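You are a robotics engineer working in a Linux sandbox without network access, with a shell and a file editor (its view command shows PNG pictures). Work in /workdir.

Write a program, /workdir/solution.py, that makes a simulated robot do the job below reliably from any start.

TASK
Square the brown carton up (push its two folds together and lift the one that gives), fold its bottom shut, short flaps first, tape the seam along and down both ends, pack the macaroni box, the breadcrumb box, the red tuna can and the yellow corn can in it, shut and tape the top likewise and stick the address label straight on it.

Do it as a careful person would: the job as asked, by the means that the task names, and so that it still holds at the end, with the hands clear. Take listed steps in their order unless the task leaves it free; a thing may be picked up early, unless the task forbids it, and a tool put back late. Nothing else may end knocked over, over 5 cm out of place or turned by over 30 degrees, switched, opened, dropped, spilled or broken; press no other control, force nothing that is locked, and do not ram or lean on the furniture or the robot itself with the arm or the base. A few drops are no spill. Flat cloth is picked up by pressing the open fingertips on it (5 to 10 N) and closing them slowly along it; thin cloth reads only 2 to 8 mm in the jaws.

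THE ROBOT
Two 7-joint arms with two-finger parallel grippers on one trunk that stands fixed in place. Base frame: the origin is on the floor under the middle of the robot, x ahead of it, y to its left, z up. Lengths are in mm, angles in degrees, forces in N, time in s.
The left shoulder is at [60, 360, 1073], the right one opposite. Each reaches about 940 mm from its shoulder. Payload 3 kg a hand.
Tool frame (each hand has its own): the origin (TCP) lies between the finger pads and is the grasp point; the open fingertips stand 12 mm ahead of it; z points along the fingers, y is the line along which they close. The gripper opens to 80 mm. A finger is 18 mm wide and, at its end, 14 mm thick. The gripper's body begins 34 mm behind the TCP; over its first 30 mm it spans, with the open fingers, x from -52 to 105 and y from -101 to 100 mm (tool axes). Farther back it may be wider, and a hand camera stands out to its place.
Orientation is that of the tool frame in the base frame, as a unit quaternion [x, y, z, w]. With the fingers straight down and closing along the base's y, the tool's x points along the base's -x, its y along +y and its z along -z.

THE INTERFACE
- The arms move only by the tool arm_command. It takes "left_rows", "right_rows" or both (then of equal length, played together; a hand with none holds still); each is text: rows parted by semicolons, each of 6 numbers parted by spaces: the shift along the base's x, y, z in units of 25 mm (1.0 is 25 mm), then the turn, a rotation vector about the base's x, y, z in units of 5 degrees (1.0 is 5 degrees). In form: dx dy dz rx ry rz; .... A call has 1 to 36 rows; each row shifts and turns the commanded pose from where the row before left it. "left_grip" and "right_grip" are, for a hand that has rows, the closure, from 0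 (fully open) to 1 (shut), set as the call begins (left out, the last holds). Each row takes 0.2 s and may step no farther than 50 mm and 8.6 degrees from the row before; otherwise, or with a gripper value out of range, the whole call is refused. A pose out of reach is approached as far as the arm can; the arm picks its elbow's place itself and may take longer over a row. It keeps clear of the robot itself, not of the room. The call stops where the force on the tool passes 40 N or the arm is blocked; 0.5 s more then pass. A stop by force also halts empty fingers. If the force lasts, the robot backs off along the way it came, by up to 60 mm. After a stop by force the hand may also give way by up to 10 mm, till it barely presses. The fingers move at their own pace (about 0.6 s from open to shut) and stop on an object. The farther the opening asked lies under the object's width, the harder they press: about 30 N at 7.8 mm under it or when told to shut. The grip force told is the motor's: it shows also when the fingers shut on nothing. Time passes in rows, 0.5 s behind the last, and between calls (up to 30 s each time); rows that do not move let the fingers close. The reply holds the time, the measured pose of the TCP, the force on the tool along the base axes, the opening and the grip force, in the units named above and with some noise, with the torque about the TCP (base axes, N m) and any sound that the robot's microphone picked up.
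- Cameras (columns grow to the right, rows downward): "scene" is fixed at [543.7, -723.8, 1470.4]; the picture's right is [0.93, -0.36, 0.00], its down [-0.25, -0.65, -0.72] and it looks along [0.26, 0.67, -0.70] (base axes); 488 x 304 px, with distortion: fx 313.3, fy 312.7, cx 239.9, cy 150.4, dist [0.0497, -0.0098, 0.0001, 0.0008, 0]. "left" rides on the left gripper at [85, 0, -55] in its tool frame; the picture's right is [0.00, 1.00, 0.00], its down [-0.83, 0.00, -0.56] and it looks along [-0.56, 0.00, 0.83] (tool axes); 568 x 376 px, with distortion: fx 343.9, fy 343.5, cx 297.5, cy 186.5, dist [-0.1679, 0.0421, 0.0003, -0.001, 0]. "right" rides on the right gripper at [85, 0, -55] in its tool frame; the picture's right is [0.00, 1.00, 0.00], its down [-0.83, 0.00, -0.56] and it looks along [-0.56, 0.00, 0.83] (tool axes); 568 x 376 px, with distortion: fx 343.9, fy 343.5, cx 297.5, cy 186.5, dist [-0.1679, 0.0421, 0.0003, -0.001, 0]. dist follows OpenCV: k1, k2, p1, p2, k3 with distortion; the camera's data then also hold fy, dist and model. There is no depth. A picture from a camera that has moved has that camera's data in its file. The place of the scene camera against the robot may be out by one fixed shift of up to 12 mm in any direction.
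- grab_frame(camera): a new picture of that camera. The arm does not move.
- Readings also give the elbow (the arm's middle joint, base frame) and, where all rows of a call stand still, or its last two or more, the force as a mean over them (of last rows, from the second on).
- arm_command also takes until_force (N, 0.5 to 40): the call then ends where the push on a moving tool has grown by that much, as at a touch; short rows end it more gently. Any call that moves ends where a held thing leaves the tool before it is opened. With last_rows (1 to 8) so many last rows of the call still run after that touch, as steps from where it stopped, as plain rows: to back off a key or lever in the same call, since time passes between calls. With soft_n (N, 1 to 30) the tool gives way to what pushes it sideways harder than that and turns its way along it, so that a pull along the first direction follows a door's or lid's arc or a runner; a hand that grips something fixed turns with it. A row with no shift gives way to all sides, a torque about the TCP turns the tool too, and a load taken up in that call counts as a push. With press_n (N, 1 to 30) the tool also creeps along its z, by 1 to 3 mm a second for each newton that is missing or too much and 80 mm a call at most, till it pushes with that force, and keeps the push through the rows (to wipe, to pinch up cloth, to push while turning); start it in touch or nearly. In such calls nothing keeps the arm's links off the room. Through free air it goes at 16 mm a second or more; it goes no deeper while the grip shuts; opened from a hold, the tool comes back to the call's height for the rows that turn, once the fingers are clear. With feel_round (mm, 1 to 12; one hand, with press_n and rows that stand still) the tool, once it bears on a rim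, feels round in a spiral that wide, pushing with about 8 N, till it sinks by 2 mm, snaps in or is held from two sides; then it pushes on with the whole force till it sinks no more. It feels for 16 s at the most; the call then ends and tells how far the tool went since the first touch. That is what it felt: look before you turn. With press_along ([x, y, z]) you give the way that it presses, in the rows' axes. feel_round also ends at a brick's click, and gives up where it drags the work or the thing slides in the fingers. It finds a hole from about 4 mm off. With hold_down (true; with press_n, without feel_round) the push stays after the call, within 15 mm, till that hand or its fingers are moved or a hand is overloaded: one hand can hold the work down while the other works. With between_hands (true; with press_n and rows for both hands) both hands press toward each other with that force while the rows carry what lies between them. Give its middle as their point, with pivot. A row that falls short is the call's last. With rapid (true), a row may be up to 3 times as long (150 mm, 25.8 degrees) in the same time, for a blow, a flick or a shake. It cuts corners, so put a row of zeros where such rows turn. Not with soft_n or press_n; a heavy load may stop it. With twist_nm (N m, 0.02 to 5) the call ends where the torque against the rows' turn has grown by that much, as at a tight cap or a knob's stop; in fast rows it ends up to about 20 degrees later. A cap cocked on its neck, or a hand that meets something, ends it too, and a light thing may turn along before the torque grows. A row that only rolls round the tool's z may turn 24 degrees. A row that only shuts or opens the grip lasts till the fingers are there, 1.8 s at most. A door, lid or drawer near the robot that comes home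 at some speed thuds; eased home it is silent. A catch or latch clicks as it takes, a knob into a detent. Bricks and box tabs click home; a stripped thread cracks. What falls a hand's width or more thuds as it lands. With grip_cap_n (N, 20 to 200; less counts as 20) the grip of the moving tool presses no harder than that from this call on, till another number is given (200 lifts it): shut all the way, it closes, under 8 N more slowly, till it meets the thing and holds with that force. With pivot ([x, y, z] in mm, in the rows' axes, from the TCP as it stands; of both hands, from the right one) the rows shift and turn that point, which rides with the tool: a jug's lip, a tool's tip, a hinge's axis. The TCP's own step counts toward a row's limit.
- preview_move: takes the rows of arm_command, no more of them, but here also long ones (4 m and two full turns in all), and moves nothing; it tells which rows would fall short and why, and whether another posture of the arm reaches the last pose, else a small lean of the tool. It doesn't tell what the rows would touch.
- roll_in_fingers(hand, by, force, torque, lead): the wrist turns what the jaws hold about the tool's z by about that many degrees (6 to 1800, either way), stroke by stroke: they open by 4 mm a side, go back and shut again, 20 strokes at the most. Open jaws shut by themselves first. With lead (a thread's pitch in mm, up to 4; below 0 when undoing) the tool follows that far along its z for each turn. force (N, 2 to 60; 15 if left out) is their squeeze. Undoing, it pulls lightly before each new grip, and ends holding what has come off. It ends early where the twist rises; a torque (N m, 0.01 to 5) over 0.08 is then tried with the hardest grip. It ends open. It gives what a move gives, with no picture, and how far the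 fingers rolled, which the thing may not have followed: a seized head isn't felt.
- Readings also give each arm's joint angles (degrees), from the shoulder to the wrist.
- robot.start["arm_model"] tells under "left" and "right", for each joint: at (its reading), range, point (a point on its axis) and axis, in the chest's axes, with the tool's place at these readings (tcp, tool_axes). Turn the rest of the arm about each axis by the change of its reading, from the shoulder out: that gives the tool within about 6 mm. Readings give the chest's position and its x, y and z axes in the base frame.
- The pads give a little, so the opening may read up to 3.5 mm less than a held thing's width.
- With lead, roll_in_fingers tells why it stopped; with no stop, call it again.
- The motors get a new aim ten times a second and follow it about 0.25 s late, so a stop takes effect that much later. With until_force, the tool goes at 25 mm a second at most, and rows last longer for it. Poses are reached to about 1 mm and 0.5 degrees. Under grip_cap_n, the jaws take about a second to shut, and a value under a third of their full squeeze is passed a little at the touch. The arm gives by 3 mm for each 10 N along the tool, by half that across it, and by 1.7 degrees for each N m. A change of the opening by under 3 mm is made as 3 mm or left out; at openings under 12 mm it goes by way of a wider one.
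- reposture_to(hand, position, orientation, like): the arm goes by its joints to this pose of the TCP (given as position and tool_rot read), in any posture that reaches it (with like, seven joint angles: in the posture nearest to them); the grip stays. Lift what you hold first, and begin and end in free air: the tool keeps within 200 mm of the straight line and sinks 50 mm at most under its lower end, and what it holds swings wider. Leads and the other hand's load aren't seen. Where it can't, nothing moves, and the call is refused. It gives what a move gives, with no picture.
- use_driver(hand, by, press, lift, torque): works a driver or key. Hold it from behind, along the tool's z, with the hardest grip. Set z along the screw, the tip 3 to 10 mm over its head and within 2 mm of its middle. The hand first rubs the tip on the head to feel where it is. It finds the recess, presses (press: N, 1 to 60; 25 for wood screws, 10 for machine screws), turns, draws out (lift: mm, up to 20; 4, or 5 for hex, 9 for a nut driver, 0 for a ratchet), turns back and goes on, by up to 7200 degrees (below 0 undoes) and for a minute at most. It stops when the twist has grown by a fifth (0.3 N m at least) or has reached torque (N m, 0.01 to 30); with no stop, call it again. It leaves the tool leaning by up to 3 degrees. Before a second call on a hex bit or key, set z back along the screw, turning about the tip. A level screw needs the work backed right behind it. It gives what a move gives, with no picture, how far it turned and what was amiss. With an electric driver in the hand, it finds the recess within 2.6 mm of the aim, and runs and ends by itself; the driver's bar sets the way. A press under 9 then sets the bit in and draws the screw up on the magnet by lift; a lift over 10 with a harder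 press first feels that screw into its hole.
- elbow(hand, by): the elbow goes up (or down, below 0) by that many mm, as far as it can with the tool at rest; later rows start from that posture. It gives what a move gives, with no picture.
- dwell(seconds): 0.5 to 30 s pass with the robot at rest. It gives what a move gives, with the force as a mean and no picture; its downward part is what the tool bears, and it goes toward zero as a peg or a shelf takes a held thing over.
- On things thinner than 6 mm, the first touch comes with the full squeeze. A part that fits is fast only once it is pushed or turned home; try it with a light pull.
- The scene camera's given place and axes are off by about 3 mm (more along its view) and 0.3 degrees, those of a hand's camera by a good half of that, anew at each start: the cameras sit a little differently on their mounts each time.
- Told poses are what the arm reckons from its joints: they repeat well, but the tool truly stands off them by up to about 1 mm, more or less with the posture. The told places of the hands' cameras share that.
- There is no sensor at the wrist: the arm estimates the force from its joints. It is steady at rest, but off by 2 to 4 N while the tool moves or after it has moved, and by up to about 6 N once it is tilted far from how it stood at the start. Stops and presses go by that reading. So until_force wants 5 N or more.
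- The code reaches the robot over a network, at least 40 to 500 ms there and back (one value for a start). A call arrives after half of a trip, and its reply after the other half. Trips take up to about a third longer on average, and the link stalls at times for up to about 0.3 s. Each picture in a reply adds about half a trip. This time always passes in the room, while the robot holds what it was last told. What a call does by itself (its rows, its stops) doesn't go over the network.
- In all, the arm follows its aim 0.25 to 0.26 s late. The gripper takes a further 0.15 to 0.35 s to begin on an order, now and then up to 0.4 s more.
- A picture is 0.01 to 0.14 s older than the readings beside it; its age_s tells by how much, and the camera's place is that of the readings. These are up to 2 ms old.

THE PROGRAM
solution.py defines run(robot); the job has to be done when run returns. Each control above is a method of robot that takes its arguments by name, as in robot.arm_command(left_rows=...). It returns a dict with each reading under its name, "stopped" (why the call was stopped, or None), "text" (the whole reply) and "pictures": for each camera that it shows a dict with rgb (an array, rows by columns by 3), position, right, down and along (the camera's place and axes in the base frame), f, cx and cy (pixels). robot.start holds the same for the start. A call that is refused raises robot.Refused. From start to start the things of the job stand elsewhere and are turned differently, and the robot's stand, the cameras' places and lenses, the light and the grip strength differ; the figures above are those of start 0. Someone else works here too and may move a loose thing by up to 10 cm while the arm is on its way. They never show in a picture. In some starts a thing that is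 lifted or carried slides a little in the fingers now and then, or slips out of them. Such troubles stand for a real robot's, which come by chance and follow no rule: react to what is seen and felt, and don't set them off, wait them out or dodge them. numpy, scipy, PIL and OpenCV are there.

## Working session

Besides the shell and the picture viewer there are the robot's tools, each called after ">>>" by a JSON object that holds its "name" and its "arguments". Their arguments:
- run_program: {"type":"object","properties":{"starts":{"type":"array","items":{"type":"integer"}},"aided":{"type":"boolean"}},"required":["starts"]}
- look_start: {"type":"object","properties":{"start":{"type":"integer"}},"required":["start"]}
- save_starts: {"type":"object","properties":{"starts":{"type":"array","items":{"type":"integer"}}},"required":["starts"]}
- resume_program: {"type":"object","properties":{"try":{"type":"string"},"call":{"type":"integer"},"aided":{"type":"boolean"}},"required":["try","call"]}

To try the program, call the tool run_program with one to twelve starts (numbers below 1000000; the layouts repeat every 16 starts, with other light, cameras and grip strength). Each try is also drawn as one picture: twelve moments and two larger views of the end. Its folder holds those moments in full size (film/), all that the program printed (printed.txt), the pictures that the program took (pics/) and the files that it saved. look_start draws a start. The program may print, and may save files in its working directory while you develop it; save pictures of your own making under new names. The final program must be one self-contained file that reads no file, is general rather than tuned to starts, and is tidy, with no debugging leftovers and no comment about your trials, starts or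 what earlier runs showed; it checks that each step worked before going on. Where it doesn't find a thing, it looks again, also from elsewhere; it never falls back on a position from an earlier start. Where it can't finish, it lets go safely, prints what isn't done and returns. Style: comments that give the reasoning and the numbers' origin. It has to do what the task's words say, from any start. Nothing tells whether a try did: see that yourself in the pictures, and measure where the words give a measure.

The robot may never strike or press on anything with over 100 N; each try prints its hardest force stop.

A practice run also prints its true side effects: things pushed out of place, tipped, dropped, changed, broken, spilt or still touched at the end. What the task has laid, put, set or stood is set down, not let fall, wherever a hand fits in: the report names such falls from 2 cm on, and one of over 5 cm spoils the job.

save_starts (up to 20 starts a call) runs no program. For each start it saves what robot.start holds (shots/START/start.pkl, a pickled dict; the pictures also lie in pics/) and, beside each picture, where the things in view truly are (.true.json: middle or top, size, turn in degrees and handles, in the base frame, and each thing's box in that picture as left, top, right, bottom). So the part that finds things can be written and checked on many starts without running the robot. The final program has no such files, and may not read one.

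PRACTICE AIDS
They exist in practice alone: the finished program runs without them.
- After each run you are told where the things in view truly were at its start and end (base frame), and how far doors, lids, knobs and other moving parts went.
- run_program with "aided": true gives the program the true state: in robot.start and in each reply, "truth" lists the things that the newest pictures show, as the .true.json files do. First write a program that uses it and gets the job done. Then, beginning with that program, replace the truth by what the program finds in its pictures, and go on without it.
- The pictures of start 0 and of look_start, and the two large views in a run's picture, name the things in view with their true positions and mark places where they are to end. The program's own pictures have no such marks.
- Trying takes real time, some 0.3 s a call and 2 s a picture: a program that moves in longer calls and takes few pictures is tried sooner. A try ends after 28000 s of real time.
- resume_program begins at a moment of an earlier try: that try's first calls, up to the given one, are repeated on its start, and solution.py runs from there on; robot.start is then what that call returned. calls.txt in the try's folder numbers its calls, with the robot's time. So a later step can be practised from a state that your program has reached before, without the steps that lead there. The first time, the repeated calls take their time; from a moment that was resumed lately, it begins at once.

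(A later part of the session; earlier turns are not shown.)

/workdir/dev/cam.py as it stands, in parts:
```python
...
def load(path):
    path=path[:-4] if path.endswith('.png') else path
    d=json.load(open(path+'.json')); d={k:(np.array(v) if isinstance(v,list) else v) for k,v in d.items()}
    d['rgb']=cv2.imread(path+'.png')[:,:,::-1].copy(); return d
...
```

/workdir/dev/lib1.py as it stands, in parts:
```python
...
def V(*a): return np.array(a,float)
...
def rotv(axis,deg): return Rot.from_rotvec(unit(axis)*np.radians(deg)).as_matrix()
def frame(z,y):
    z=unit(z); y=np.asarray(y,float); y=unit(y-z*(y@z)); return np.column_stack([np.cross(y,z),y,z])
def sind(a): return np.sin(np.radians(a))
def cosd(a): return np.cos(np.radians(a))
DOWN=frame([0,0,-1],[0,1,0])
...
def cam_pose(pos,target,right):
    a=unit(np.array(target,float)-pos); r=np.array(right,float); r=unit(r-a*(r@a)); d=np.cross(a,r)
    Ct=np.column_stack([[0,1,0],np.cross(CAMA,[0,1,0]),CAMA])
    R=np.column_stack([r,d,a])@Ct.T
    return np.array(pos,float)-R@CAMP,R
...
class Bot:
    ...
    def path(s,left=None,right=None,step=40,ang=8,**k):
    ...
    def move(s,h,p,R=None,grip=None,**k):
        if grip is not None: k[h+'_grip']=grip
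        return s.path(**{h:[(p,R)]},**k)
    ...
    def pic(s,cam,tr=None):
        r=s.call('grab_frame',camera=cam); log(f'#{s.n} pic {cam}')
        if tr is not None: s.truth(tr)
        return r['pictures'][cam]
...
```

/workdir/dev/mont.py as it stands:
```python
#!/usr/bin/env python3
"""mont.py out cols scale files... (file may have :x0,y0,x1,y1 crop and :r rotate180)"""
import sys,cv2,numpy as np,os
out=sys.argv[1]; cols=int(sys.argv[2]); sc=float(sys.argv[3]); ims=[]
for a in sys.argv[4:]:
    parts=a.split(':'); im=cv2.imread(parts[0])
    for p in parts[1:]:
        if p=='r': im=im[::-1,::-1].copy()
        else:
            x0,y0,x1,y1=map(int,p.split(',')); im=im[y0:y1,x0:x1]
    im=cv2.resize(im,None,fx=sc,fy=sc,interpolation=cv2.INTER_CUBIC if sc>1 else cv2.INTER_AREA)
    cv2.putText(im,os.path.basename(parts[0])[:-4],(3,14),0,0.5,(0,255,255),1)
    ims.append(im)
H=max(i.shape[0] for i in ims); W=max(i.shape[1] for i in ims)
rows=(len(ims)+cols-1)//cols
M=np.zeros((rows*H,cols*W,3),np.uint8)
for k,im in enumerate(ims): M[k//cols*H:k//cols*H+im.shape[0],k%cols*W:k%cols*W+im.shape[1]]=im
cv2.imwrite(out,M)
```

View /tmp/m.png

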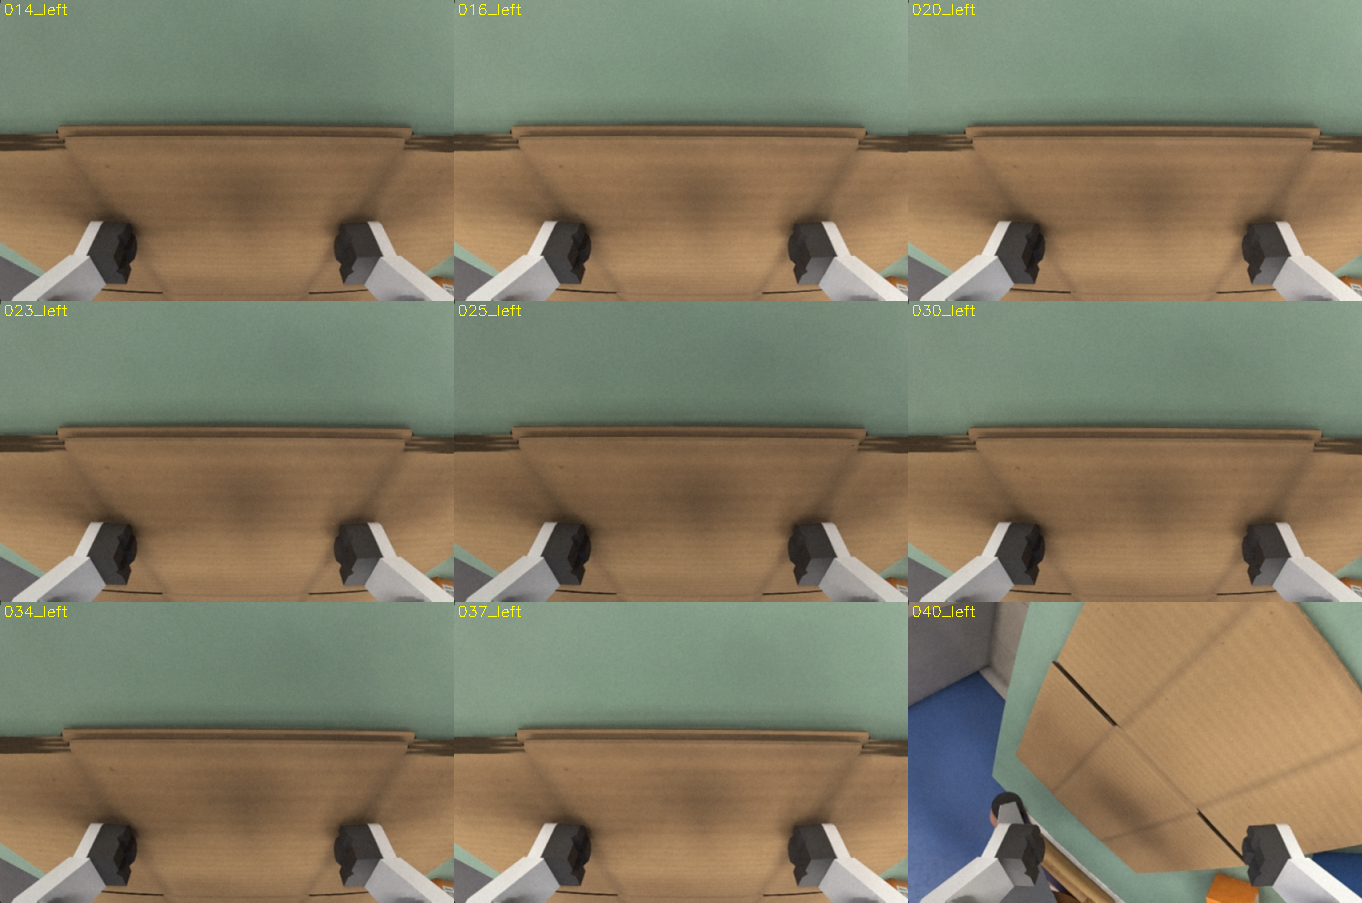

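View /workdir/start0/pics/000_scene.png

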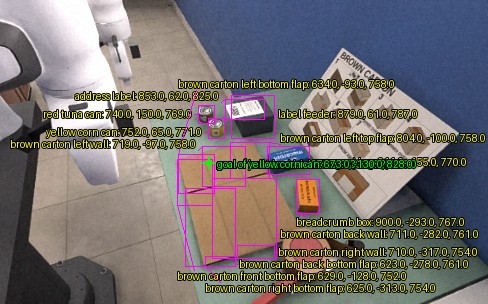

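```bash
cd /workdir; tail -8 runs/010*/calls.txt | cut -c1-150; cat > dev/e10.py <<'E'
def run(robot):
    b=Bot(robot)
    G=48; roller=V(-(236-G),-34,0)
    def gun(p,beta):
        R=frame(Y,V(sind(beta),0,cosd(beta))); return np.array(p,float)-R@roller,R
    b.path(right=[gun((760,-400,900),55)])
    b.move('left',V(680,-100,950),frame(-Z,X))
    R=rotv(X,-20)@DOWN
    b.move('left',V(720,-200,930),rotv(X,-20)@DOWN); b.pic('left')
    b.move('left',V(720,-50,930),rotv(X,-20)@DOWN)
    b.path(right=[gun((760,-250,870),55)])
    R=rotv(X,-55)@frame(-Z,X)
    p,R=cam_pose(V(760,-100,900),V(760,-250,880),(1,0,0)); 
    b.move('left',V(740,-130,900),rotv(X,-50)@frame(-Z,X)); b.pic('left'); b.pic('scene')
E
cd dev; cat lib1.py e10.py > ../solution.py
```

```text
27 33.5 s grab_frame
28 35.0 s arm_command
29 35.1 s grab_frame
30 37.2 s arm_command
31 37.3 s grab_frame
32 38.6 s arm_command
33 40.8 s arm_command
34 40.9 s grab_frame
```

>>> {"name": "resume_program", "arguments": {"try": "010_start11", "call": 38, "aided": true}}

```text
refused: call: 1 to 34 in that try
```

>>> {"name": "resume_program", "arguments": {"try": "010_start11", "call": 32, "aided": true}}

```text
start 11: the program ran to its end; ended at 52 s after 9 calls; force stops 0; side effects: kit tape gun is still touched; picture: runs/011_start11/film.png
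truly, at the start (base frame, mm): brown carton middle [723.0, -125.0, 752.0], turned -90.0 degrees; macaroni box middle [917.0, -98.0, 770.0], turned 162.0 degrees; brown carton inside top [678.0, -125.0, 828.0], turned -90.0 degrees; breadcrumb box middle [922.0, -239.0, 767.0], turned 145.0 degrees; red tuna can middle [578.0, 109.0, 769.0], turned 2.0 degrees; yellow corn can middle [645.0, 199.0, 771.0], turned 38.0 degrees; address label middle [848.0, 145.0, 825.0], turned -90.0 degrees; brown carton back bottom flap middle [634.0, -275.0, 761.0], turned to 0.0 degrees (shut 90.0, open 0.0); brown carton back wall middle [723.0, -275.0, 761.0], turned to 178.0 degrees (shut 90.0, open 0.0); brown carton front bottom flap middle [634.0, -125.0, 752.0], turned to 0.0 degrees (shut 90.0, open 0.0); brown carton left bottom flap middle [638.0, -90.0, 758.0], turned to 0.0 degrees (shut 90.0, open 0.0); brown carton back top flap middle [812.0, -275.0, 761.0], turned to 0.0 degrees (shut 90.0, open 0.0); brown carton left wall middle [723.0, -90.0, 758.0], turned to 2.0 degrees (shut 90.0, open 0.0); red tape gun middle [747.0, -496.0, 779.0], turned 10.0 degrees; brown carton front top flap middle [812.0, -125.0, 752.0], turned to 0.0 degrees (shut 90.0, open 0.0); label feeder middle [874.0, 145.0, 787.0], turned -90.0 degrees
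truly, at the end (base frame, mm): macaroni box middle [917.0, -98.0, 770.0], turned 162.0 degrees; brown carton inside top [680.0, -126.0, 828.0], turned -90.0 degrees; breadcrumb box middle [922.0, -239.0, 767.0], turned 145.0 degrees; red tuna can middle [578.0, 109.0, 769.0], turned 2.0 degrees; yellow corn can middle [645.0, 199.0, 771.0], turned 38.0 degrees; address label middle [848.0, 145.0, 825.0], turned -90.0 degrees; red tape gun middle [720.0, -249.0, 1016.0], turned 3.0 degrees; brown carton left wall middle [725.0, -91.0, 758.0], turned to 2.0 degrees (shut 90.0, open 0.0); brown carton left bottom flap middle [640.0, -91.0, 758.0], turned to 0.0 degrees (shut 90.0, open 0.0); brown carton left top flap middle [810.0, -92.0, 758.0], turned to 0.0 degrees (shut 90.0, open 0.0); brown carton front bottom flap middle [636.0, -126.0, 752.0], turned to 0.1 degrees (shut 90.0, open 0.0); brown carton front top flap middle [813.0, -127.0, 752.0], turned to 0.1 degrees (shut 90.0, open 0.0); brown carton back wall middle [724.0, -276.0, 761.0], turned to 178.0 degrees (shut 90.0, open 0.0); brown carton back bottom flap middle [635.0, -276.0, 761.0], turned to 0.0 degrees (shut 90.0, open 0.0); brown carton back top flap middle [812.0, -277.0, 761.0], turned to 0.4 degrees (shut 90.0, open 0.0); label feeder middle [874.0, 145.0, 787.0], turned -90.0 degrees
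truly, parts that move: brown carton back bottom flap turns from 90 (shut) to 0 (open) degrees: 0 at the start, 0 to 0 on the way, 0 at the end; brown carton back wall turns from 90 (shut) to 0 (open) degrees: 178 at the start, 178 to 178 on the way, 178 at the end; brown carton front bottom flap turns from 90 (shut) to 0 (open) degrees: 0 at the start, 0 to 0.1 on the way, 0.1 at the end; brown carton left bottom flap turns from 90 (shut) to 0 (open) degrees: 0 at the start, 0 to 0 on the way, 0 at the end; brown carton back top flap turns from 90 (shut) to 0 (open) degrees: 0 at the start, 0 to 0.5 on the way, 0.4 at the end; brown carton left wall turns from 90 (shut) to 0 (open) degrees: 2 at the start, 2 to 2 on the way, 2 at the end; brown carton front top flap turns from 90 (shut) to 0 (open) degrees: 0 at the start, 0 to 0.1 on the way, 0.1 at the end; brown carton left top flap turns from 90 (shut) to 0 (open) degrees: 0 at the start, 0 to 0 on the way, 0 at the end
```

```bash
cd /workdir; R=$(dev/last); cut -c1-200 $R/log.txt; cd $R/pics; ls; python3 ../../../dev/mont.py /tmp/m.png 2 1.2 $(ls *.png | tail -3)
```

```text
#1 e0.8/0.7 t40.8 r [679.4, -400.4, 1073.7] F [-2.7, 1.0, -1.7] T [-0.53, 0.26, -0.7] gap 21.8 42.7 q [-33, 34, 12, 92, 70, 104, 18] 
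#2 e1.2/0.2 t42.7 l [680.3, -99.3, 949.1] F [-0.4, -1.2, -0.3] T [-0.06, -0.22, 0.06] gap 80.0 0.0 q [25, 51, 18, 60, -15, 70, -47] 
#3 e61.8/49.6 t44.6 l [696.4, -143.9, 940.5] F [-0.2, 0.4, -1.7] T [-0.12, -0.23, -0.03] gap 80.0 0.0 q [31, 68, 16, 31, -5, 79, -11] 
#4 pic left
#5 e61.6/49.7 t46.5 l [695.9, 5.7, 940.8] F [-0.6, -0.5, -0.7] T [-0.03, -0.22, 0.01] gap 80.0 0.0 q [14, 40, 16, 81, 0, 58, -21] 
#6 e0.6/0.2 t48.0 r [679.8, -250.5, 1043.3] F [-2.9, 0.8, -0.5] T [-0.58, 0.12, -0.66] gap 21.8 42.9 q [-22, 30, 15, 103, 78, 91, 12] 
#7 e60.4/49.6 t51.8 l [717.0, -75.1, 910.1] F [0.3, 0.7, -3.9] T [-0.32, -0.22, -0.03] gap 80.0 0.0 q [-11, 61, 53, 91, -12, 15, -111] 
#8 pic left
#9 pic scene
044_left.json
044_left.png
049_left.json
049_left.png
050_scene.json
050_scene.png
```

View /tmp/m.png

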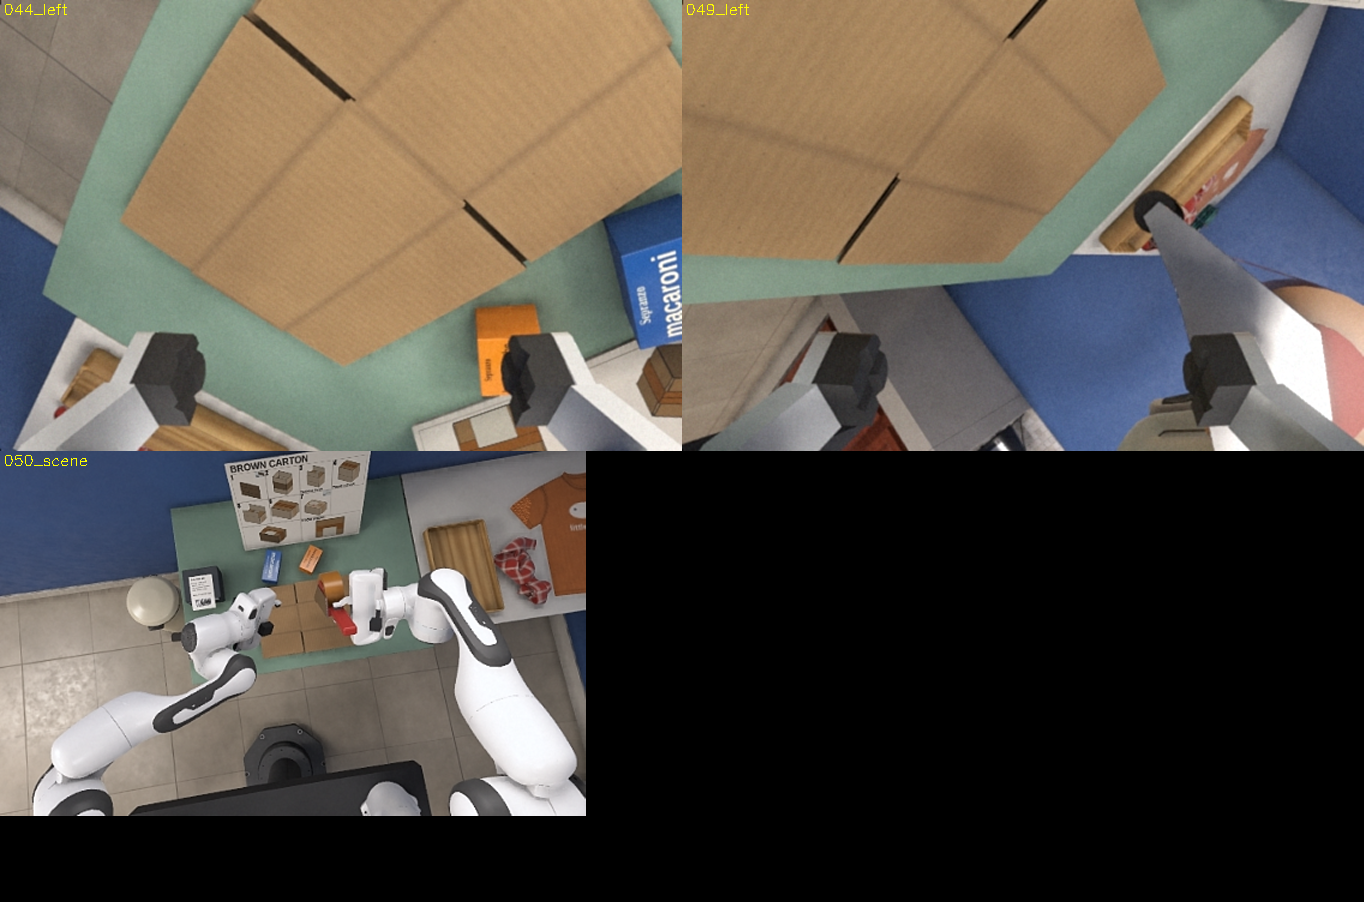

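```bash
cd /workdir; cat > dev/lay.py <<'E'
import json,glob,numpy as np,cv2,pickle
S=0.42;W=int(1150*S);H=int(560*S)
M=np.full((H*4+0,W*4//4*3,3),255,np.uint8)
M=np.full((H*6,W*3,3),255,np.uint8)
def px(p): return (int((400-p[1])*S),int((1050-p[0])*S))
for s in range(16):
    T={}
    for f in glob.glob(f'shots/{s}/pics/*.true.json')+glob.glob(f'shots/{s}/*.true.json'):
        d=json.load(open(f)); d=d if isinstance(d,list) else d.get('things',d)
        for t in d: T[t['name']]=t
    im=np.full((H,W,3),235,np.uint8)
    for y in range(-700,401,100): cv2.line(im,px((1050,y)),px((490,y)),(200,200,200) if y else (120,120,120),1)
    for x in range(500,1051,100): cv2.line(im,px((x,400)),px((x,-750)),(200,200,200),1)
    def rect(c,yaw,a,b,col,o=(0,0)):
        e=np.array([np.cos(np.radians(yaw)),np.sin(np.radians(yaw))]); n=np.array([-e[1],e[0]]); c=np.array(c[:2])+e*o[0]+n*o[1]
        cv2.fillPoly(im,[np.array([px(c+i*e*a/2+j*n*b/2) for i,j in((1,1),(1,-1),(-1,-1),(-1,1))])],col)
    for n,t in T.items():
        c=t.get('centre'); y=t.get('yaw')
        if n=='brown carton': rect(c,y,370,250,(90,140,190),(75,0))
        if n=='macaroni box': rect(c,y,110,54,(200,60,0))
        if n=='breadcrumb box': rect(c,y,90,50,(0,120,255))
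        if 'can' in n and 'goal' not in n: cv2.circle(im,px(c),int(27*S),(0,0,220) if 'red' in n else (0,200,220),-1)
        if n=='label feeder': rect(c,y,120,118,(50,50,50))
        if n=='red tape gun': rect(c,y,300,125,(0,0,160))
    cv2.putText(im,str(s),(3,14),0,0.5,(0,0,0),1); cv2.rectangle(im,(0,0),(W-1,H-1),(0,0,0),1)
    M[s//3*H:s//3*H+H,s%3*W:s%3*W+W]=im
cv2.imwrite('/tmp/m.png',M)
E
python3 dev/lay.py; ls shots/0 shots/0/pics 2>/dev/null | head -20
```

```text
shots/0:
pics
start.pkl

shots/0/pics:
000_left.json
000_left.png
000_left.true.json
000_right.json
000_right.png
000_right.true.json
000_scene.json
000_scene.png
000_scene.true.json
```

View /tmp/m.png

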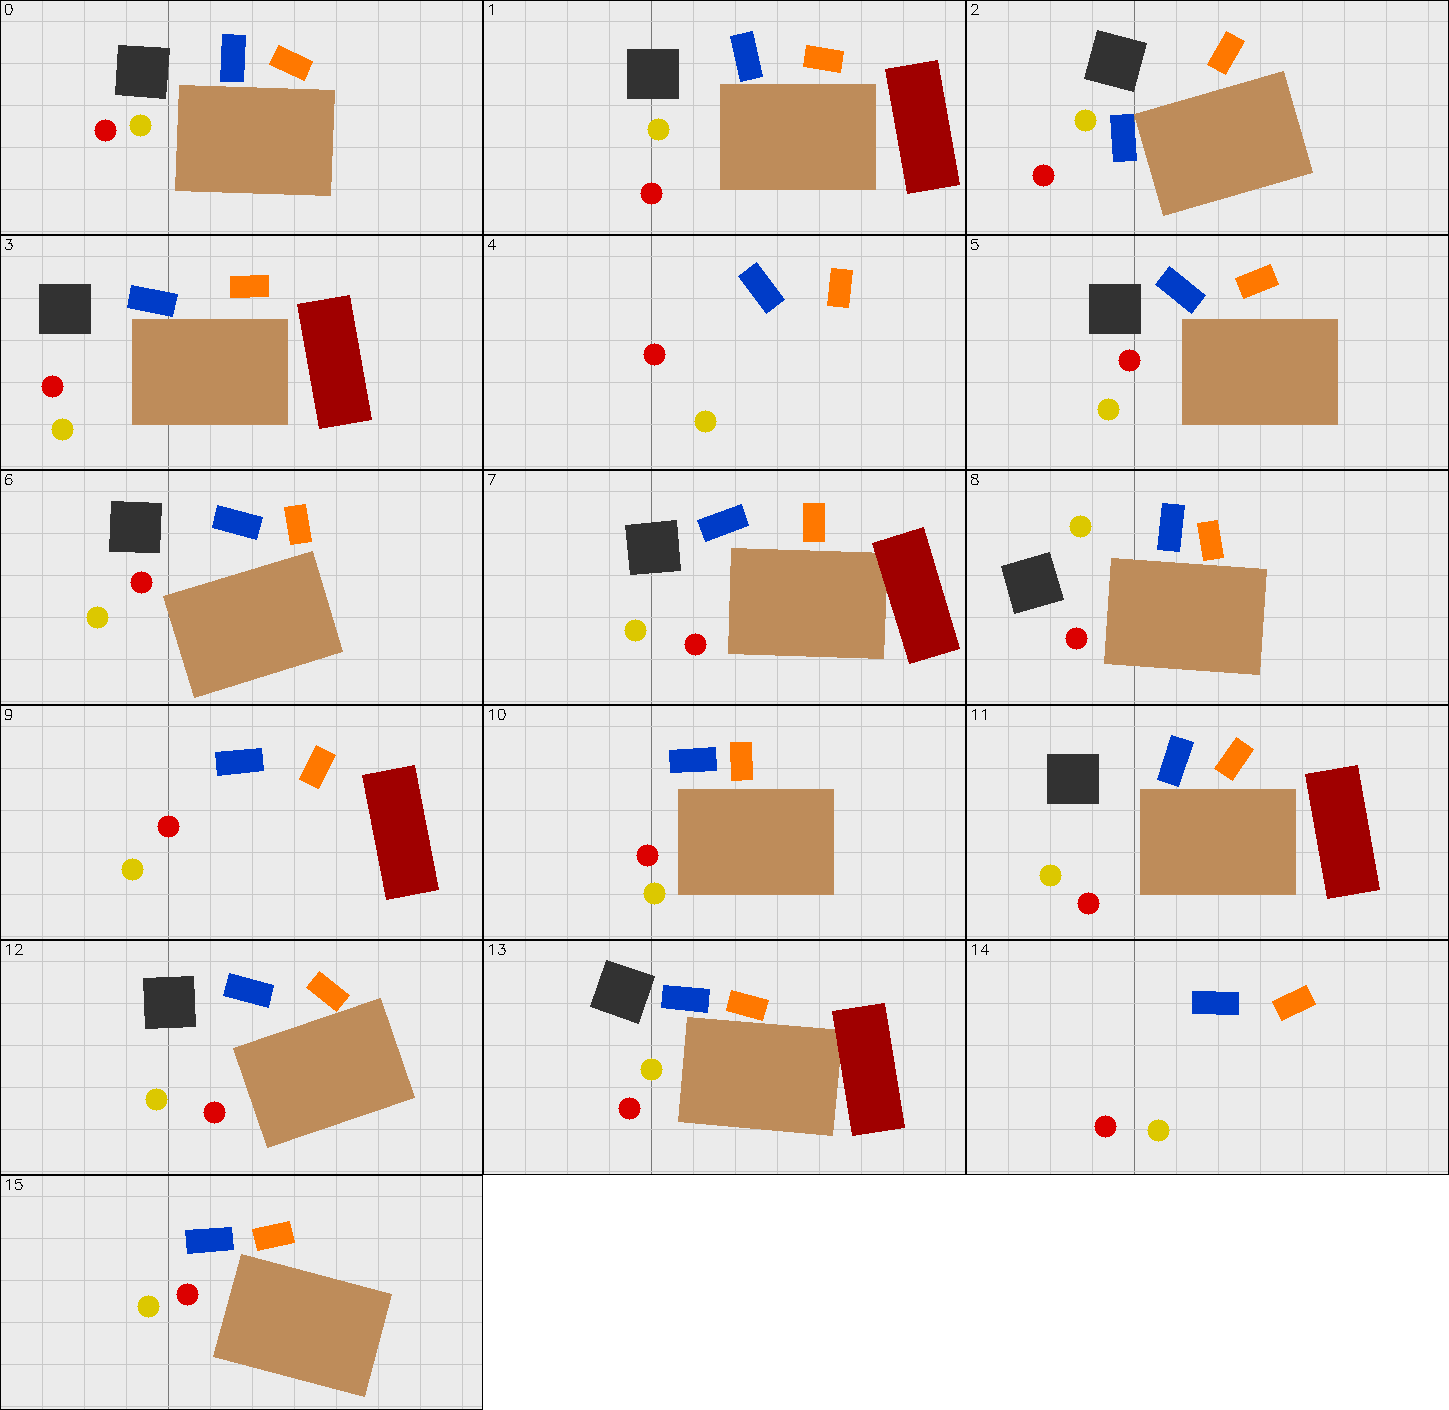

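```bash
cd /workdir; mkdir -p src; cat > src/a_base.py <<'E'
import numpy as np
import cv2
from scipy.spatial.transform import Rotation

X, Y, Z = np.eye(3)
L, R = 'left', 'right'


def vec(*a):
    return np.array(a, float)


def unit(v):
    v = np.asarray(v, float)
    return v / np.linalg.norm(v)


def sind(a):
    return np.sin(np.radians(a))


def cosd(a):
    return np.cos(np.radians(a))


def heading(a):
    """The level unit vector at a degrees from the base's x."""
    return vec(cosd(a), sind(a), 0)


def azimuth(v):
    return np.degrees(np.arctan2(v[1], v[0]))


def turn(axis, degrees):
    return Rotation.from_rotvec(unit(axis) * np.radians(degrees)).as_matrix()


def turn_between(a, b):
    """The rotation vector, in degrees, that takes orientation a to b."""
    return np.degrees(Rotation.from_matrix(b @ a.T).as_rotvec())


def tool(fingers, camera):
    """The tool's orientation with its fingers (z) and its camera's side (x) in these directions."""
    z = unit(fingers)
    x = unit(camera - z * (z @ camera))
    return np.column_stack([x, np.cross(z, x), z])


class Trouble(Exception):
    """A step could not be done."""


class Arm:
    """Kinematics of one arm, from the model that the robot gives."""

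    def __init__(self, start, hand):
        model = start['arm_model'][hand]
        chest = np.array(start['chest position'])
        self.at = np.array(model['at'], float)
        self.low, self.high = (np.array(model['range'], float) + [4, -4]).T
        self.low[3] = max(self.low[3], 30)      # short of the stretched elbow
        self.points = np.array(model['point']) + chest
        self.axes = np.array([unit(a) for a in model['axis']])
        self.tcp = np.array(model['tcp']) + chest
        self.rot = Rotation.from_matrix(np.array(model['tool_axes']).T).as_matrix()

    def forward(self, q):
        steps = Rotation.from_rotvec(self.axes * np.radians(q - self.at)[:, None]).as_matrix()
        rot, shift, points, axes = np.eye(3), np.zeros(3), [], []
        for point, axis, step in zip(self.points, self.axes, steps):
            points.append(rot @ point + shift)
            axes.append(rot @ axis)
            shift = shift + rot @ (point - step @ point)
            rot = rot @ step
        return rot @ self.tcp + shift, rot @ self.rot, np.array(points), np.array(axes)

    def solve(self, p, rot, q):
        """Joint angles for a pose, searched from q, and how far (mm) they miss it."""
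        q = np.clip(np.array(q, float), self.low, self.high)
        for _ in range(40):
            here, here_rot, points, axes = self.forward(q)
            error = np.r_[(p - here) / 300, np.radians(turn_between(here_rot, rot))]
            if np.linalg.norm(error) < 1e-3:
                break
            jacobian = np.vstack([np.cross(axes, here - points).T / 300, axes.T])
            free = np.ones(7)
            for _ in range(3):
                j = jacobian * free
                dq = np.degrees(j.T @ np.linalg.solve(j @ j.T + 1e-3 * np.eye(6), error))
                held = ((q <= self.low) & (dq < 0)) | ((q >= self.high) & (dq > 0))
                if not held.any():
                    break
                free[held] = 0
            q = np.clip(q + dq * min(1, 20 / max(1e-9, abs(dq).max())), self.low, self.high)
        return q, 300 * np.linalg.norm(error)


class Hands:
    """The robot, commanded by absolute poses instead of rows."""

    def __init__(self, robot):
        self.robot = robot
        self.last = robot.start
        self.arms = {h: Arm(robot.start, h) for h in (L, R)}
        self.aim = {h: self.pose(h) for h in (L, R)}

    def call(self, name, **arguments):
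        reply = getattr(self.robot, name)(**arguments)
        if 'left_position' in reply:
            self.last = reply
        return reply

    def pose(self, hand):
        rot = Rotation.from_quat(self.last[hand + '_tool_rot']).as_matrix()
        return np.array(self.last[hand + '_position'], float), rot

    def force(self, hand):
        return np.array(self.last[hand + '_contact_force'], float)

    def gap(self, hand):
        return self.last[hand + '_finger_gap']

    def joints(self, hand):
        return np.array(self.last[hand + '_joint angles'], float)

    def follow(self, ways, step=45, swing=8, gaps=None, **options):
        """Play lists of poses, {hand: [(position, orientation), ...]}, together.

        step (mm) and swing (degrees) are the most per row of 0.2 s. Returns why it stopped, or None.
        """
        rows, ends = {h: [] for h in ways}, {h: [] for h in ways}
        at = {h: self.aim[h] for h in ways}
        for i in range(max(len(way) for way in ways.values())):
            legs = {}
            for h, way in ways.items():
                p, rot = way[min(i, len(way) - 1)]
                legs[h] = (p - at[h][0], turn_between(at[h][1], rot))
            n = max(max(np.linalg.norm(d) / step, np.linalg.norm(r) / swing) for d, r in legs.values())
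            n = max(1, int(np.ceil(n - 1e-6)))
            for h, (d, r) in legs.items():
                for _ in range(n):
                    rows[h].append(' '.join('%.4f' % v for v in np.r_[d / n / 25, r / n / 5]))
                    at[h] = (at[h][0] + d / n, Rotation.from_rotvec(np.radians(r / n)).as_matrix() @ at[h][1])
                    ends[h].append(at[h])
        for h, gap in (gaps or {}).items():
            options[h + '_grip'] = 1 - gap / 80
        count = len(next(iter(rows.values())))
        for first in range(0, count, 36):
            reply = self.call('arm_command', **{h + '_rows': '; '.join(rows[h][first:first + 36]) for h in ways},
                              **options)
            for h in ways:
                self.aim[h] = ends[h][min(first + 36, count) - 1]
            stopped = reply['stopped']
            if not stopped and 'press_n' not in options and self.fell_short(reply, ways):
                stopped = 'fell short'
            if stopped or 'press_n' in options:
                # The robot then takes the pose that it has got to as the commanded one.
                self.aim = {h: self.pose(h) for h in (L, R)}
            if stopped:
                return stopped
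        return None

    def fell_short(self, reply, hands):
        """Whether a hand is farther off its aim than a push of 40 N could bend the arm."""
        return any(np.linalg.norm(self.pose(h)[0] - self.aim[h][0]) > 25 or
                   np.linalg.norm(turn_between(self.pose(h)[1], self.aim[h][1])) > 10 for h in hands)

    def move(self, hand, p, rot=None, gap=None, **options):
        rot = self.aim[hand][1] if rot is None else rot
        return self.follow({hand: [(p, rot)]}, gaps=None if gap is None else {hand: gap}, **options)

    def shift(self, hand, by, **options):
        return self.move(hand, self.aim[hand][0] + by, **options)

    def grip(self, hand, gap, **options):
        self.shift(hand, np.zeros(3), gap=gap, **options)
        return self.gap(hand)

    def look(self, camera):
        return self.call('grab_frame', camera=camera)['pictures'][camera]
E
cat > dev/hooks.py <<'E'

import pickle as _pk, time as _time
np.set_printoptions(precision=1, suppress=True, linewidth=220)
_log=open('log.txt','w'); _T0=_time.time()
def log(*a): print(*a,file=_log,flush=True)
Hands.n=0; Hands.quiet=False
_call=Hands.call
def _c(s,name,**k):
    r=_call(s,name,**k); s.n+=1
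    if name=='grab_frame': log(f'#{s.n} pic {k["camera"]}')
    elif name!='arm_command' and 'left_position' in r and 'hand' in k: show(s,k['hand'],name)
    return r
Hands.call=_c
def show(s,h,tag=''):
    l=s.last
    import re
    txt=[x for x in l['text'].split('\n') if not re.match(r'(left|right)_[a-z_ ]+:|chest |t:|stops so far',x)]
    log(f"#{s.n} t{l['t']:.0f} {h[0]} {tag}",' '.join('%.1f'%v for v in l[h+'_position']),'F',' '.join('%.1f'%v for v in l[h+'_contact_force']),'T',' '.join('%.2f'%v for v in l[h+'_wrist_torque']),'g%.1f'%l[h+'_finger_gap'],'q',' '.join('%d'%x for x in l[h+'_joint angles']),' | '.join(txt).replace('the force on the tool changed by as much as was asked; the commanded pose now lies on the row\'s line, as far along as the tool got','UF')[:400])
_f=Hands.follow
def _fo(s,ways,**k):
    r=_f(s,ways,**k)
    for h,w in ways.items():
        p,rot=s.pose(h); show(s,h,'e%.1f/%.1f'%(np.linalg.norm(p-w[-1][0]),np.linalg.norm(turn_between(rot,w[-1][1]))))
    return r
Hands.follow=_fo
def truth(s,*keys):
    o=[]
    for t in s.last.get('truth',[]):
        n=t['name']
        if any(k in n for k in keys or ['']) and 'inside' not in n:
            n=n.replace('brown carton ','').replace(' flap','').replace('bottom','b').replace(' top',' t').replace(' wall',' W')
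            o.append(f"{n} {t['now']:.0f}" + (f"@{[int(x) for x in t['centre']]}" if ' W' in n else '') if 'now' in t else f"{n} {[int(x) for x in t['centre']]} y{t['yaw']:.0f} t{t['tilt']}")
    if o: log('   TRUTH','; '.join(sorted(o)))
def pic(s,cam,*keys):
    p=s.look(cam); truth(s,*(keys or ['carton'])); return p
def mark(s,name,state=None):
    log('MARK',name,'call',s.n,'real %.0f'%(_time.time()-_T0))
    _pk.dump((s.n,s.aim,state),open('ck_%s.pkl'%name,'wb'))
def restore(s):
    s.n,s.aim,state=_pk.loads(_CK); return state
E
cat > dev/b <<'E'
#!/usr/bin/env python3
"""b exp.py [run mark]: build solution.py from src/*.py (not z_main) + hooks + experiment"""
import sys,glob,pickle
s=''.join(open(f).read()+'\n\n' for f in sorted(glob.glob('/workdir/src/[a-y]*.py')))+open('/workdir/dev/hooks.py').read()
if len(sys.argv)>2:
    d=glob.glob('/workdir/runs/%03d_*'%int(sys.argv[2]))[0]; ck=open(d+'/ck_%s.pkl'%sys.argv[3],'rb').read()
    s+='\n_CK=%r\n_MARK=%r\n'%(ck,sys.argv[3])
    for l in open(d+'/log.txt'):
        if l.startswith('MARK '+sys.argv[3]+' '): print(d.split('/')[-1],l.strip())
else: s+='\n_CK=None\n_MARK=None\n'
s+=open('/workdir/dev/'+sys.argv[1]).read()
compile(s,'solution.py','exec'); open('/workdir/solution.py','w').write(s)
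E
chmod +x dev/b
cat > /tmp/ik.py <<'E'
import sys,pickle; sys.path.insert(0,'/workdir/src')
from a_base import *
np.set_printoptions(precision=0,suppress=True,linewidth=200)
st=pickle.load(open('/workdir/shots/11/start.pkl','rb'))
A={h:Arm(st,h) for h in (L,R)}
def sim(h,poses,q=None,n=8):
    a=A[h]; q=a.at if q is None else q; p0,r0=a.forward(q)[:2]
    for p,r in poses:
        w=turn_between(r0,r); worst=0
        for k in range(1,n+1):
            q,e=a.solve(p0+(p-p0)*k/n,Rotation.from_rotvec(np.radians(w*k/n)).as_matrix()@r0,q); worst=max(worst,e)
        print(h,p,q,'e%.0f worst %.0f'%(e,worst),'elbow',a.forward(q)[2][3]); p0,r0=p,r
    return q
if __name__=='__main__':
  for ya in (0,-25,-40):
    for y in (-125,-325):
      print(ya,y)
      r=tool(heading(ya),Y)
      sim(L,[(vec(650,-15,765),tool(-Z,Y)),(vec(500,y,850),r),(vec(540,y,752),r),(vec(600,y,900),turn(Y,45)@r),(vec(620,y,980),turn(Y,90)@r),(vec(675,y+75,980),turn(Z,-90)@turn(Y,90)@r)])
E
python3 /tmp/ik.py
```

```text
0 -125
left [650. -15. 765.] [ 18.  53.  17.  88. -20.  43. -46.] e0 worst 0 elbow [ 337.  244. 1202.]
left [ 500. -125.  850.] [117.  73. -62. 112. -76.  33.  72.] e0 worst 0 elbow [ -17.   47. 1127.]
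left [ 540. -125.  752.] [106.  85. -56.  98. -73.  36.  75.] e0 worst 0 elbow [  35.   35. 1053.]
left [ 600. -125.  900.] [ 71.  39. -32. 104. -52.  17.   8.] e0 worst 0 elbow [ 183.  133. 1273.]
left [ 620. -125.  980.] [ 38.  40.   4.  73.  -3.  67. -48.] e0 worst 0 elbow [ 267.  191. 1261.]
left [675. -50. 980.] [  21.   41.   18.   73.  -12.   67. -140.] e0 worst 0 elbow [ 299.  239. 1260.]
0 -325
left [650. -15. 765.] [ 18.  53.  17.  88. -20.  43. -46.] e0 worst 0 elbow [ 337.  244. 1202.]
left [ 500. -325.  850.] [ 93.  77. -42.  64. -66.  55.  43.] e0 worst 0 elbow [ 101.   36. 1081.]
left [ 540. -325.  752.] [  64.   95.    8.   31. -113.   72.   37.] e4 worst 4 elbow [187.  79. 964.]
left [ 600. -325.  900.] [ 45.  73.  32.  41. -80.  61.  -3.] e0 worst 0 elbow [ 257.  100. 1098.]
left [ 620. -325.  980.] [ 51.  66.   0.  30.  -0.  76. -39.] e70 worst 70 elbow [ 264.  110. 1125.]
left [ 675. -250.  980.] [  45.   66.    0.   30.   -0.   78. -135.] e55 worst 68 elbow [ 289.  133. 1127.]
-25 -125
left [650. -15. 765.] [ 18.  53.  17.  88. -20.  43. -46.] e0 worst 0 elbow [ 337.  244. 1202.]
left [ 500. -125.  850.] [119.  95. -59. 116.  59. -29. -45.] e44 worst 44 elbow [ -26.   53. 1003.]
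left [ 540. -125.  752.] [108.  95. -54. 107.  52. -29. -44.] e86 worst 86 elbow [ 29.  44. 997.]
left [ 600. -125.  900.] [ 70.  44. -35. 113. -22. -22. -23.] e0 worst 60 elbow [ 197.  126. 1255.]
left [ 620. -125.  980.] [  0.  42.  46.  92. -13.  41. -47.] e0 worst 0 elbow [ 313.  298. 1270.]
left [675. -50. 980.] [  25.   64.   16.   30.   -0.  105. -145.] e18 worst 18 elbow [ 340.  205. 1138.]
-25 -325
left [650. -15. 765.] [ 18.  53.  17.  88. -20.  43. -46.] e0 worst 0 elbow [ 337.  244. 1202.]
left [ 500. -325.  850.] [108.  95. -77.  79. -72.  14.  74.] e0 worst 0 elbow [  37.   37. 1029.]
left [ 540. -325.  752.] [ 92.  95. -60.  59. -83.  30.  73.] e0 worst 0 elbow [ 123.   47. 1004.]
left [ 600. -325.  900.] [ 55.  60.  -8.  66. -52.  11.   1.] e0 worst 0 elbow [ 251.  110. 1161.]
left [ 620. -325.  980.] [ 42.  69.  18.  30.  -0.  61. -44.] e16 worst 16 elbow [ 282.  123. 1111.]
left [ 675. -250.  980.] [  35.   66.   19.   30.   -0.   90. -134.] e109 worst 109 elbow [ 308.  154. 1128.]
-40 -125
left [650. -15. 765.] [ 18.  53.  17.  88. -20.  43. -46.] e0 worst 0 elbow [ 337.  244. 1202.]
left [ 500. -125.  850.] [121.  95. -65. 123.  31. -29. -20.] e106 worst 106 elbow [ -38.   55. 1011.]
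left [ 540. -125.  752.] [108.  95. -58. 109.  34. -29. -30.] e131 worst 131 elbow [  30.   43. 1002.]
left [ 600. -125.  900.] [ 17.  44.  27. 114.   0. -29. -80.] e7 worst 116 elbow [ 311.  243. 1247.]
left [ 620. -125.  980.] [ -5.  42.  50. 100.   6.  28. -65.] e0 worst 0 elbow [ 316.  319. 1271.]
left [675. -50. 980.] [  20.   67.   26.   30.   -0.  113. -142.] e56 worst 56 elbow [ 349.  218. 1130.]
-40 -325
left [650. -15. 765.] [ 18.  53.  17.  88. -20.  43. -46.] e0 worst 0 elbow [ 337.  244. 1202.]
left [ 500. -325.  850.] [ 96.  95. -55.  67.  67. -29. -79.] e37 worst 37 elbow [ 96.  44. 998.]
left [ 540. -325.  752.] [ 83.  95. -42.  58.  55. -29. -83.] e84 worst 84 elbow [154.  60. 985.]
left [ 600. -325.  900.] [ 55.  62.  -5.  72.  -1. -11. -51.] e0 worst 56 elbow [ 249.  104. 1147.]
left [ 620. -325.  980.] [ 34.  64.  28.  47.   6.  43. -52.] e0 worst 0 elbow [ 299.  149. 1143.]
left [ 675. -250.  980.] [  31.   67.   22.   30.    8.   96. -133.] e142 worst 142 elbow [ 319.  168. 1127.]
```

```bash
cd /workdir; cat > dev/f1.py <<'E'
def tip_pose(p,rot,inward):
    """TCP so that the fingertips' edge on the inward side is at p"""
    s=np.sign(rot[:,0]@inward)
    return p-12*rot[:,2]-9*s*rot[:,0],rot
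def run(robot):
    b=Hands(robot)
    yA=-15; x=723
    RR=tool(-Z,-Y); RL=tool(-Z,Y)
    # drag with one hand
    b.follow({R:[(vec(x,-200,800),DOWN:=tool(-Z,-X))],L:[(vec(600,50,950),RL)]})
    b.move(R,vec(x,-200,778))
    b.move(R,vec(x,-200,760),until_force=6)
    b.shift(R,-Z*2)
    b.shift(R,-X*70,step=15)
    b.shift(R,Z*150); pic(b,R,'carton')
    x=653; yC=yA-370
    RL=turn(X,-9)@RL
    pl=tip_pose(vec(x,yA+7,750.6+2.8),RL,-Y)[0]; pr=tip_pose(vec(x,yC-7,759),RR,Y)[0]
    b.follow({L:[(pl+Z*60,RL),(pl+Z*4,RL)],R:[(pr+Z*60,RR),(pr+Z*4,RR)]},gaps={L:48,R:48})
    b.follow({L:[(pl,RL),(pl-Y*21,RL)],R:[(pr,RR),(pr+Y*21,RR)]},step=4)
    def arc(ts):
        W={L:[],R:[]}
        for t in ts:
            pre=np.interp(t,[8,25,40],[14,3,0])
            W[L].append((pl-Y*(7+pre),RL)); W[R].append((pr+Y*(7+pre+150*(1-cosd(t)))+Z*150*(sind(t)-sind(2)),RR))
        b.follow(W,step=10)
    arc(range(4,25,2)); arc(range(27,43,3)); arc(range(45,58,3)); pic(b,R,'wall')
    b.follow({R:[(pr+Y*(150*(1-cosd(t)))+Z*150*(sind(t)-sind(2)),RR) for t in range(54,10,-6)]})
    b.follow({L:[(pl+Z*100,RL)],R:[(pr+Z*100-Y*10,RR)]}); pic(b,R,'wall')
    mark(b,'ajar')
    for ya in (0,):
        rot=tool(heading(ya),Y)
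        b.move(L,vec(490,-125,880),rot,gap=20)
        b.move(L,vec(490,-125,752),rot); pic(b,L,'carton')
    pic(b,'scene')
E
dev/b f1.py
```

```text
(no output)
```

>>> {"name": "run_program", "arguments": {"starts": [11,27], "aided": true}}

```text
start 11: the program ran to its end; ended at 29 s after 20 calls; force stops 0; side effects: none; picture: runs/012_start11/film.png
truly, at the start (base frame, mm): brown carton middle [723.0, -125.0, 752.0], turned -90.0 degrees; macaroni box middle [917.0, -98.0, 770.0], turned 162.0 degrees; brown carton inside top [678.0, -125.0, 828.0], turned -90.0 degrees; breadcrumb box middle [922.0, -239.0, 767.0], turned 145.0 degrees; red tuna can middle [578.0, 109.0, 769.0], turned 2.0 degrees; yellow corn can middle [645.0, 199.0, 771.0], turned 38.0 degrees; address label middle [848.0, 145.0, 825.0], turned -90.0 degrees; brown carton back bottom flap middle [634.0, -275.0, 761.0], turned to 0.0 degrees (shut 90.0, open 0.0); brown carton back wall middle [723.0, -275.0, 761.0], turned to 178.0 degrees (shut 90.0, open 0.0); brown carton front bottom flap middle [634.0, -125.0, 752.0], turned to 0.0 degrees (shut 90.0, open 0.0); brown carton left bottom flap middle [638.0, -90.0, 758.0], turned to 0.0 degrees (shut 90.0, open 0.0); brown carton back top flap middle [812.0, -275.0, 761.0], turned to 0.0 degrees (shut 90.0, open 0.0); brown carton left wall middle [723.0, -90.0, 758.0], turned to 2.0 degrees (shut 90.0, open 0.0); red tape gun middle [747.0, -496.0, 779.0], turned 10.0 degrees; brown carton front top flap middle [812.0, -125.0, 752.0], turned to 0.0 degrees (shut 90.0, open 0.0); label feeder middle [874.0, 145.0, 787.0], turned -90.0 degrees
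truly, at the end (base frame, mm): macaroni box middle [917.0, -98.0, 770.0], turned 162.0 degrees; brown carton inside top [624.0, -127.0, 828.0], turned -91.0 degrees; breadcrumb box middle [922.0, -239.0, 767.0], turned 145.0 degrees; red tuna can middle [578.0, 109.0, 769.0], turned 2.0 degrees; yellow corn can middle [645.0, 199.0, 771.0], turned 38.0 degrees; address label middle [848.0, 145.0, 825.0], turned -90.0 degrees; brown carton front bottom flap middle [580.0, -126.0, 752.0], turned to 0.1 degrees (shut 90.0, open 0.0); brown carton left bottom flap middle [584.0, -87.0, 778.0], turned to 0.0 degrees (shut 90.0, open 0.0); brown carton right wall middle [665.0, -310.0, 774.0], turned to 17.1 degrees (shut 90.0, open 0.0); brown carton back wall middle [665.0, -271.0, 800.0], turned to 162.9 degrees (shut 90.0, open 0.0); brown carton right bottom flap middle [580.0, -308.0, 774.0], turned to -0.0 degrees (shut 90.0, open 0.0); red tape gun middle [747.0, -496.0, 779.0], turned 10.0 degrees; brown carton right top flap middle [750.0, -312.0, 774.0], turned to -0.0 degrees (shut 90.0, open 0.0); brown carton back bottom flap middle [577.0, -269.0, 800.0], turned to 0.0 degrees (shut 90.0, open 0.0); brown carton left wall middle [669.0, -89.0, 778.0], turned to 17.1 degrees (shut 90.0, open 0.0); brown carton back top flap middle [754.0, -273.0, 800.0], turned to 0.0 degrees (shut 90.0, open 0.0)
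truly, parts that move: brown carton back bottom flap turns from 90 (shut) to 0 (open) degrees: 0 at the start, 0 to 0 on the way, 0 at the end; brown carton back wall turns from 90 (shut) to 0 (open) degrees: 178 at the start, 123 to 178 on the way, 162.9 at the end; brown carton front bottom flap turns from 90 (shut) to 0 (open) degrees: 0 at the start, 0 to 0.1 on the way, 0.1 at the end; brown carton left bottom flap turns from 90 (shut) to 0 (open) degrees: 0 at the start, 0 to 0 on the way, 0 at the end; brown carton back top flap turns from 90 (shut) to 0 (open) degrees: 0 at the start, 0 to 0 on the way, 0 at the end; brown carton left wall turns from 90 (shut) to 0 (open) degrees: 2 at the start, 2 to 57 on the way, 17.1 at the end; brown carton front top flap turns from 90 (shut) to 0 (open) degrees: 0 at the start, 0 to 0.1 on the way, 0.1 at the end; brown carton left top flap turns from 90 (shut) to 0 (open) degrees: 0 at the start, 0 to 0 on the way, 0 at the end

start 27: the program ran to its end; ended at 29 s after 20 calls; force stops 0; side effects: none; picture: runs/012_start27/film.png
truly, at the start (base frame, mm): brown carton middle [723.0, -125.0, 752.0], turned -90.0 degrees; macaroni box middle [917.0, -98.0, 770.0], turned 162.0 degrees; brown carton inside top [678.0, -125.0, 828.0], turned -90.0 degrees; breadcrumb box middle [922.0, -239.0, 767.0], turned 145.0 degrees; red tuna can middle [578.0, 109.0, 769.0], turned 2.0 degrees; yellow corn can middle [645.0, 199.0, 771.0], turned 38.0 degrees; address label middle [848.0, 145.0, 825.0], turned -90.0 degrees; brown carton back bottom flap middle [634.0, -275.0, 761.0], turned to 0.0 degrees (shut 90.0, open 0.0); brown carton front bottom flap middle [634.0, -125.0, 752.0],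 turned to 0.0 degrees (shut 90.0, open 0.0); brown carton left bottom flap middle [638.0, -90.0, 758.0], turned to 0.0 degrees (shut 90.0, open 0.0); brown carton right bottom flap middle [638.0, -310.0, 754.0], turned to -0.0 degrees (shut 90.0, open 0.0); brown carton back wall middle [723.0, -275.0, 761.0], turned to 178.0 degrees (shut 90.0, open 0.0); brown carton left wall middle [723.0, -90.0, 758.0], turned to 2.0 degrees (shut 90.0, open 0.0); brown carton right wall middle [723.0, -311.0, 754.0], turned to 2.0 degrees (shut 90.0, open 0.0); label feeder middle [874.0, 145.0, 787.0], turned -90.0 degrees; brown carton back top flap middle [812.0, -275.0, 761.0], turned to 0.0 degrees (shut 90.0, open 0.0)
truly, at the end (base frame, mm): macaroni box middle [917.0, -98.0, 770.0], turned 162.0 degrees; brown carton inside top [622.0, -126.0, 828.0], turned -91.0 degrees; breadcrumb box middle [922.0, -239.0, 767.0], turned 145.0 degrees; red tuna can middle [578.0, 109.0, 769.0], turned 2.0 degrees; address label middle [848.0, 145.0, 825.0], turned -90.0 degrees; brown carton front bottom flap middle [578.0, -125.0, 752.0], turned to 0.1 degrees (shut 90.0, open 0.0); brown carton left bottom flap middle [582.0, -87.0, 777.0], turned to 0.0 degrees (shut 90.0, open 0.0); brown carton right wall middle [664.0, -309.0, 773.0], turned to 16.7 degrees (shut 90.0, open 0.0); brown carton back wall middle [664.0, -270.0, 799.0], turned to 163.3 degrees (shut 90.0, open 0.0); brown carton right bottom flap middle [579.0, -308.0, 773.0], turned to -0.0 degrees (shut 90.0, open 0.0); red tape gun middle [747.0, -496.0, 779.0], turned 10.0 degrees; brown carton right top flap middle [749.0, -310.0, 773.0], turned to -0.0 degrees (shut 90.0, open 0.0); brown carton back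 bottom flap middle [575.0, -269.0, 799.0], turned to 0.0 degrees (shut 90.0, open 0.0); brown carton left wall middle [667.0, -88.0, 777.0], turned to 16.7 degrees (shut 90.0, open 0.0); brown carton back top flap middle [753.0, -272.0, 799.0], turned to 0.0 degrees (shut 90.0, open 0.0); brown carton left top flap middle [752.0, -89.0, 777.0], turned to 0.0 degrees (shut 90.0, open 0.0)
truly, parts that move: brown carton back bottom flap turns from 90 (shut) to 0 (open) degrees: 0 at the start, 0 to 0 on the way, 0 at the end; brown carton front bottom flap turns from 90 (shut) to 0 (open) degrees: 0 at the start, 0 to 0.1 on the way, 0.1 at the end; brown carton left bottom flap turns from 90 (shut) to 0 (open) degrees: 0 at the start, 0 to 0 on the way, 0 at the end; brown carton right bottom flap turns from 90 (shut) to 0 (open) degrees: -0 at the start, -0 to -0 on the way, -0 at the end; brown carton back wall turns from 90 (shut) to 0 (open) degrees: 178 at the start, 123.6 to 178 on the way, 163.3 at the end; brown carton left wall turns from 90 (shut) to 0 (open) degrees: 2 at the start, 2 to 56.4 on the way, 16.7 at the end; brown carton right wall turns from 90 (shut) to 0 (open) degrees: 2 at the start, 2 to 56.4 on the way, 16.7 at the end; brown carton back top flap turns from 90 (shut) to 0 (open) degrees: 0 at the start, 0 to 0 on the way, 0 at the end
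```

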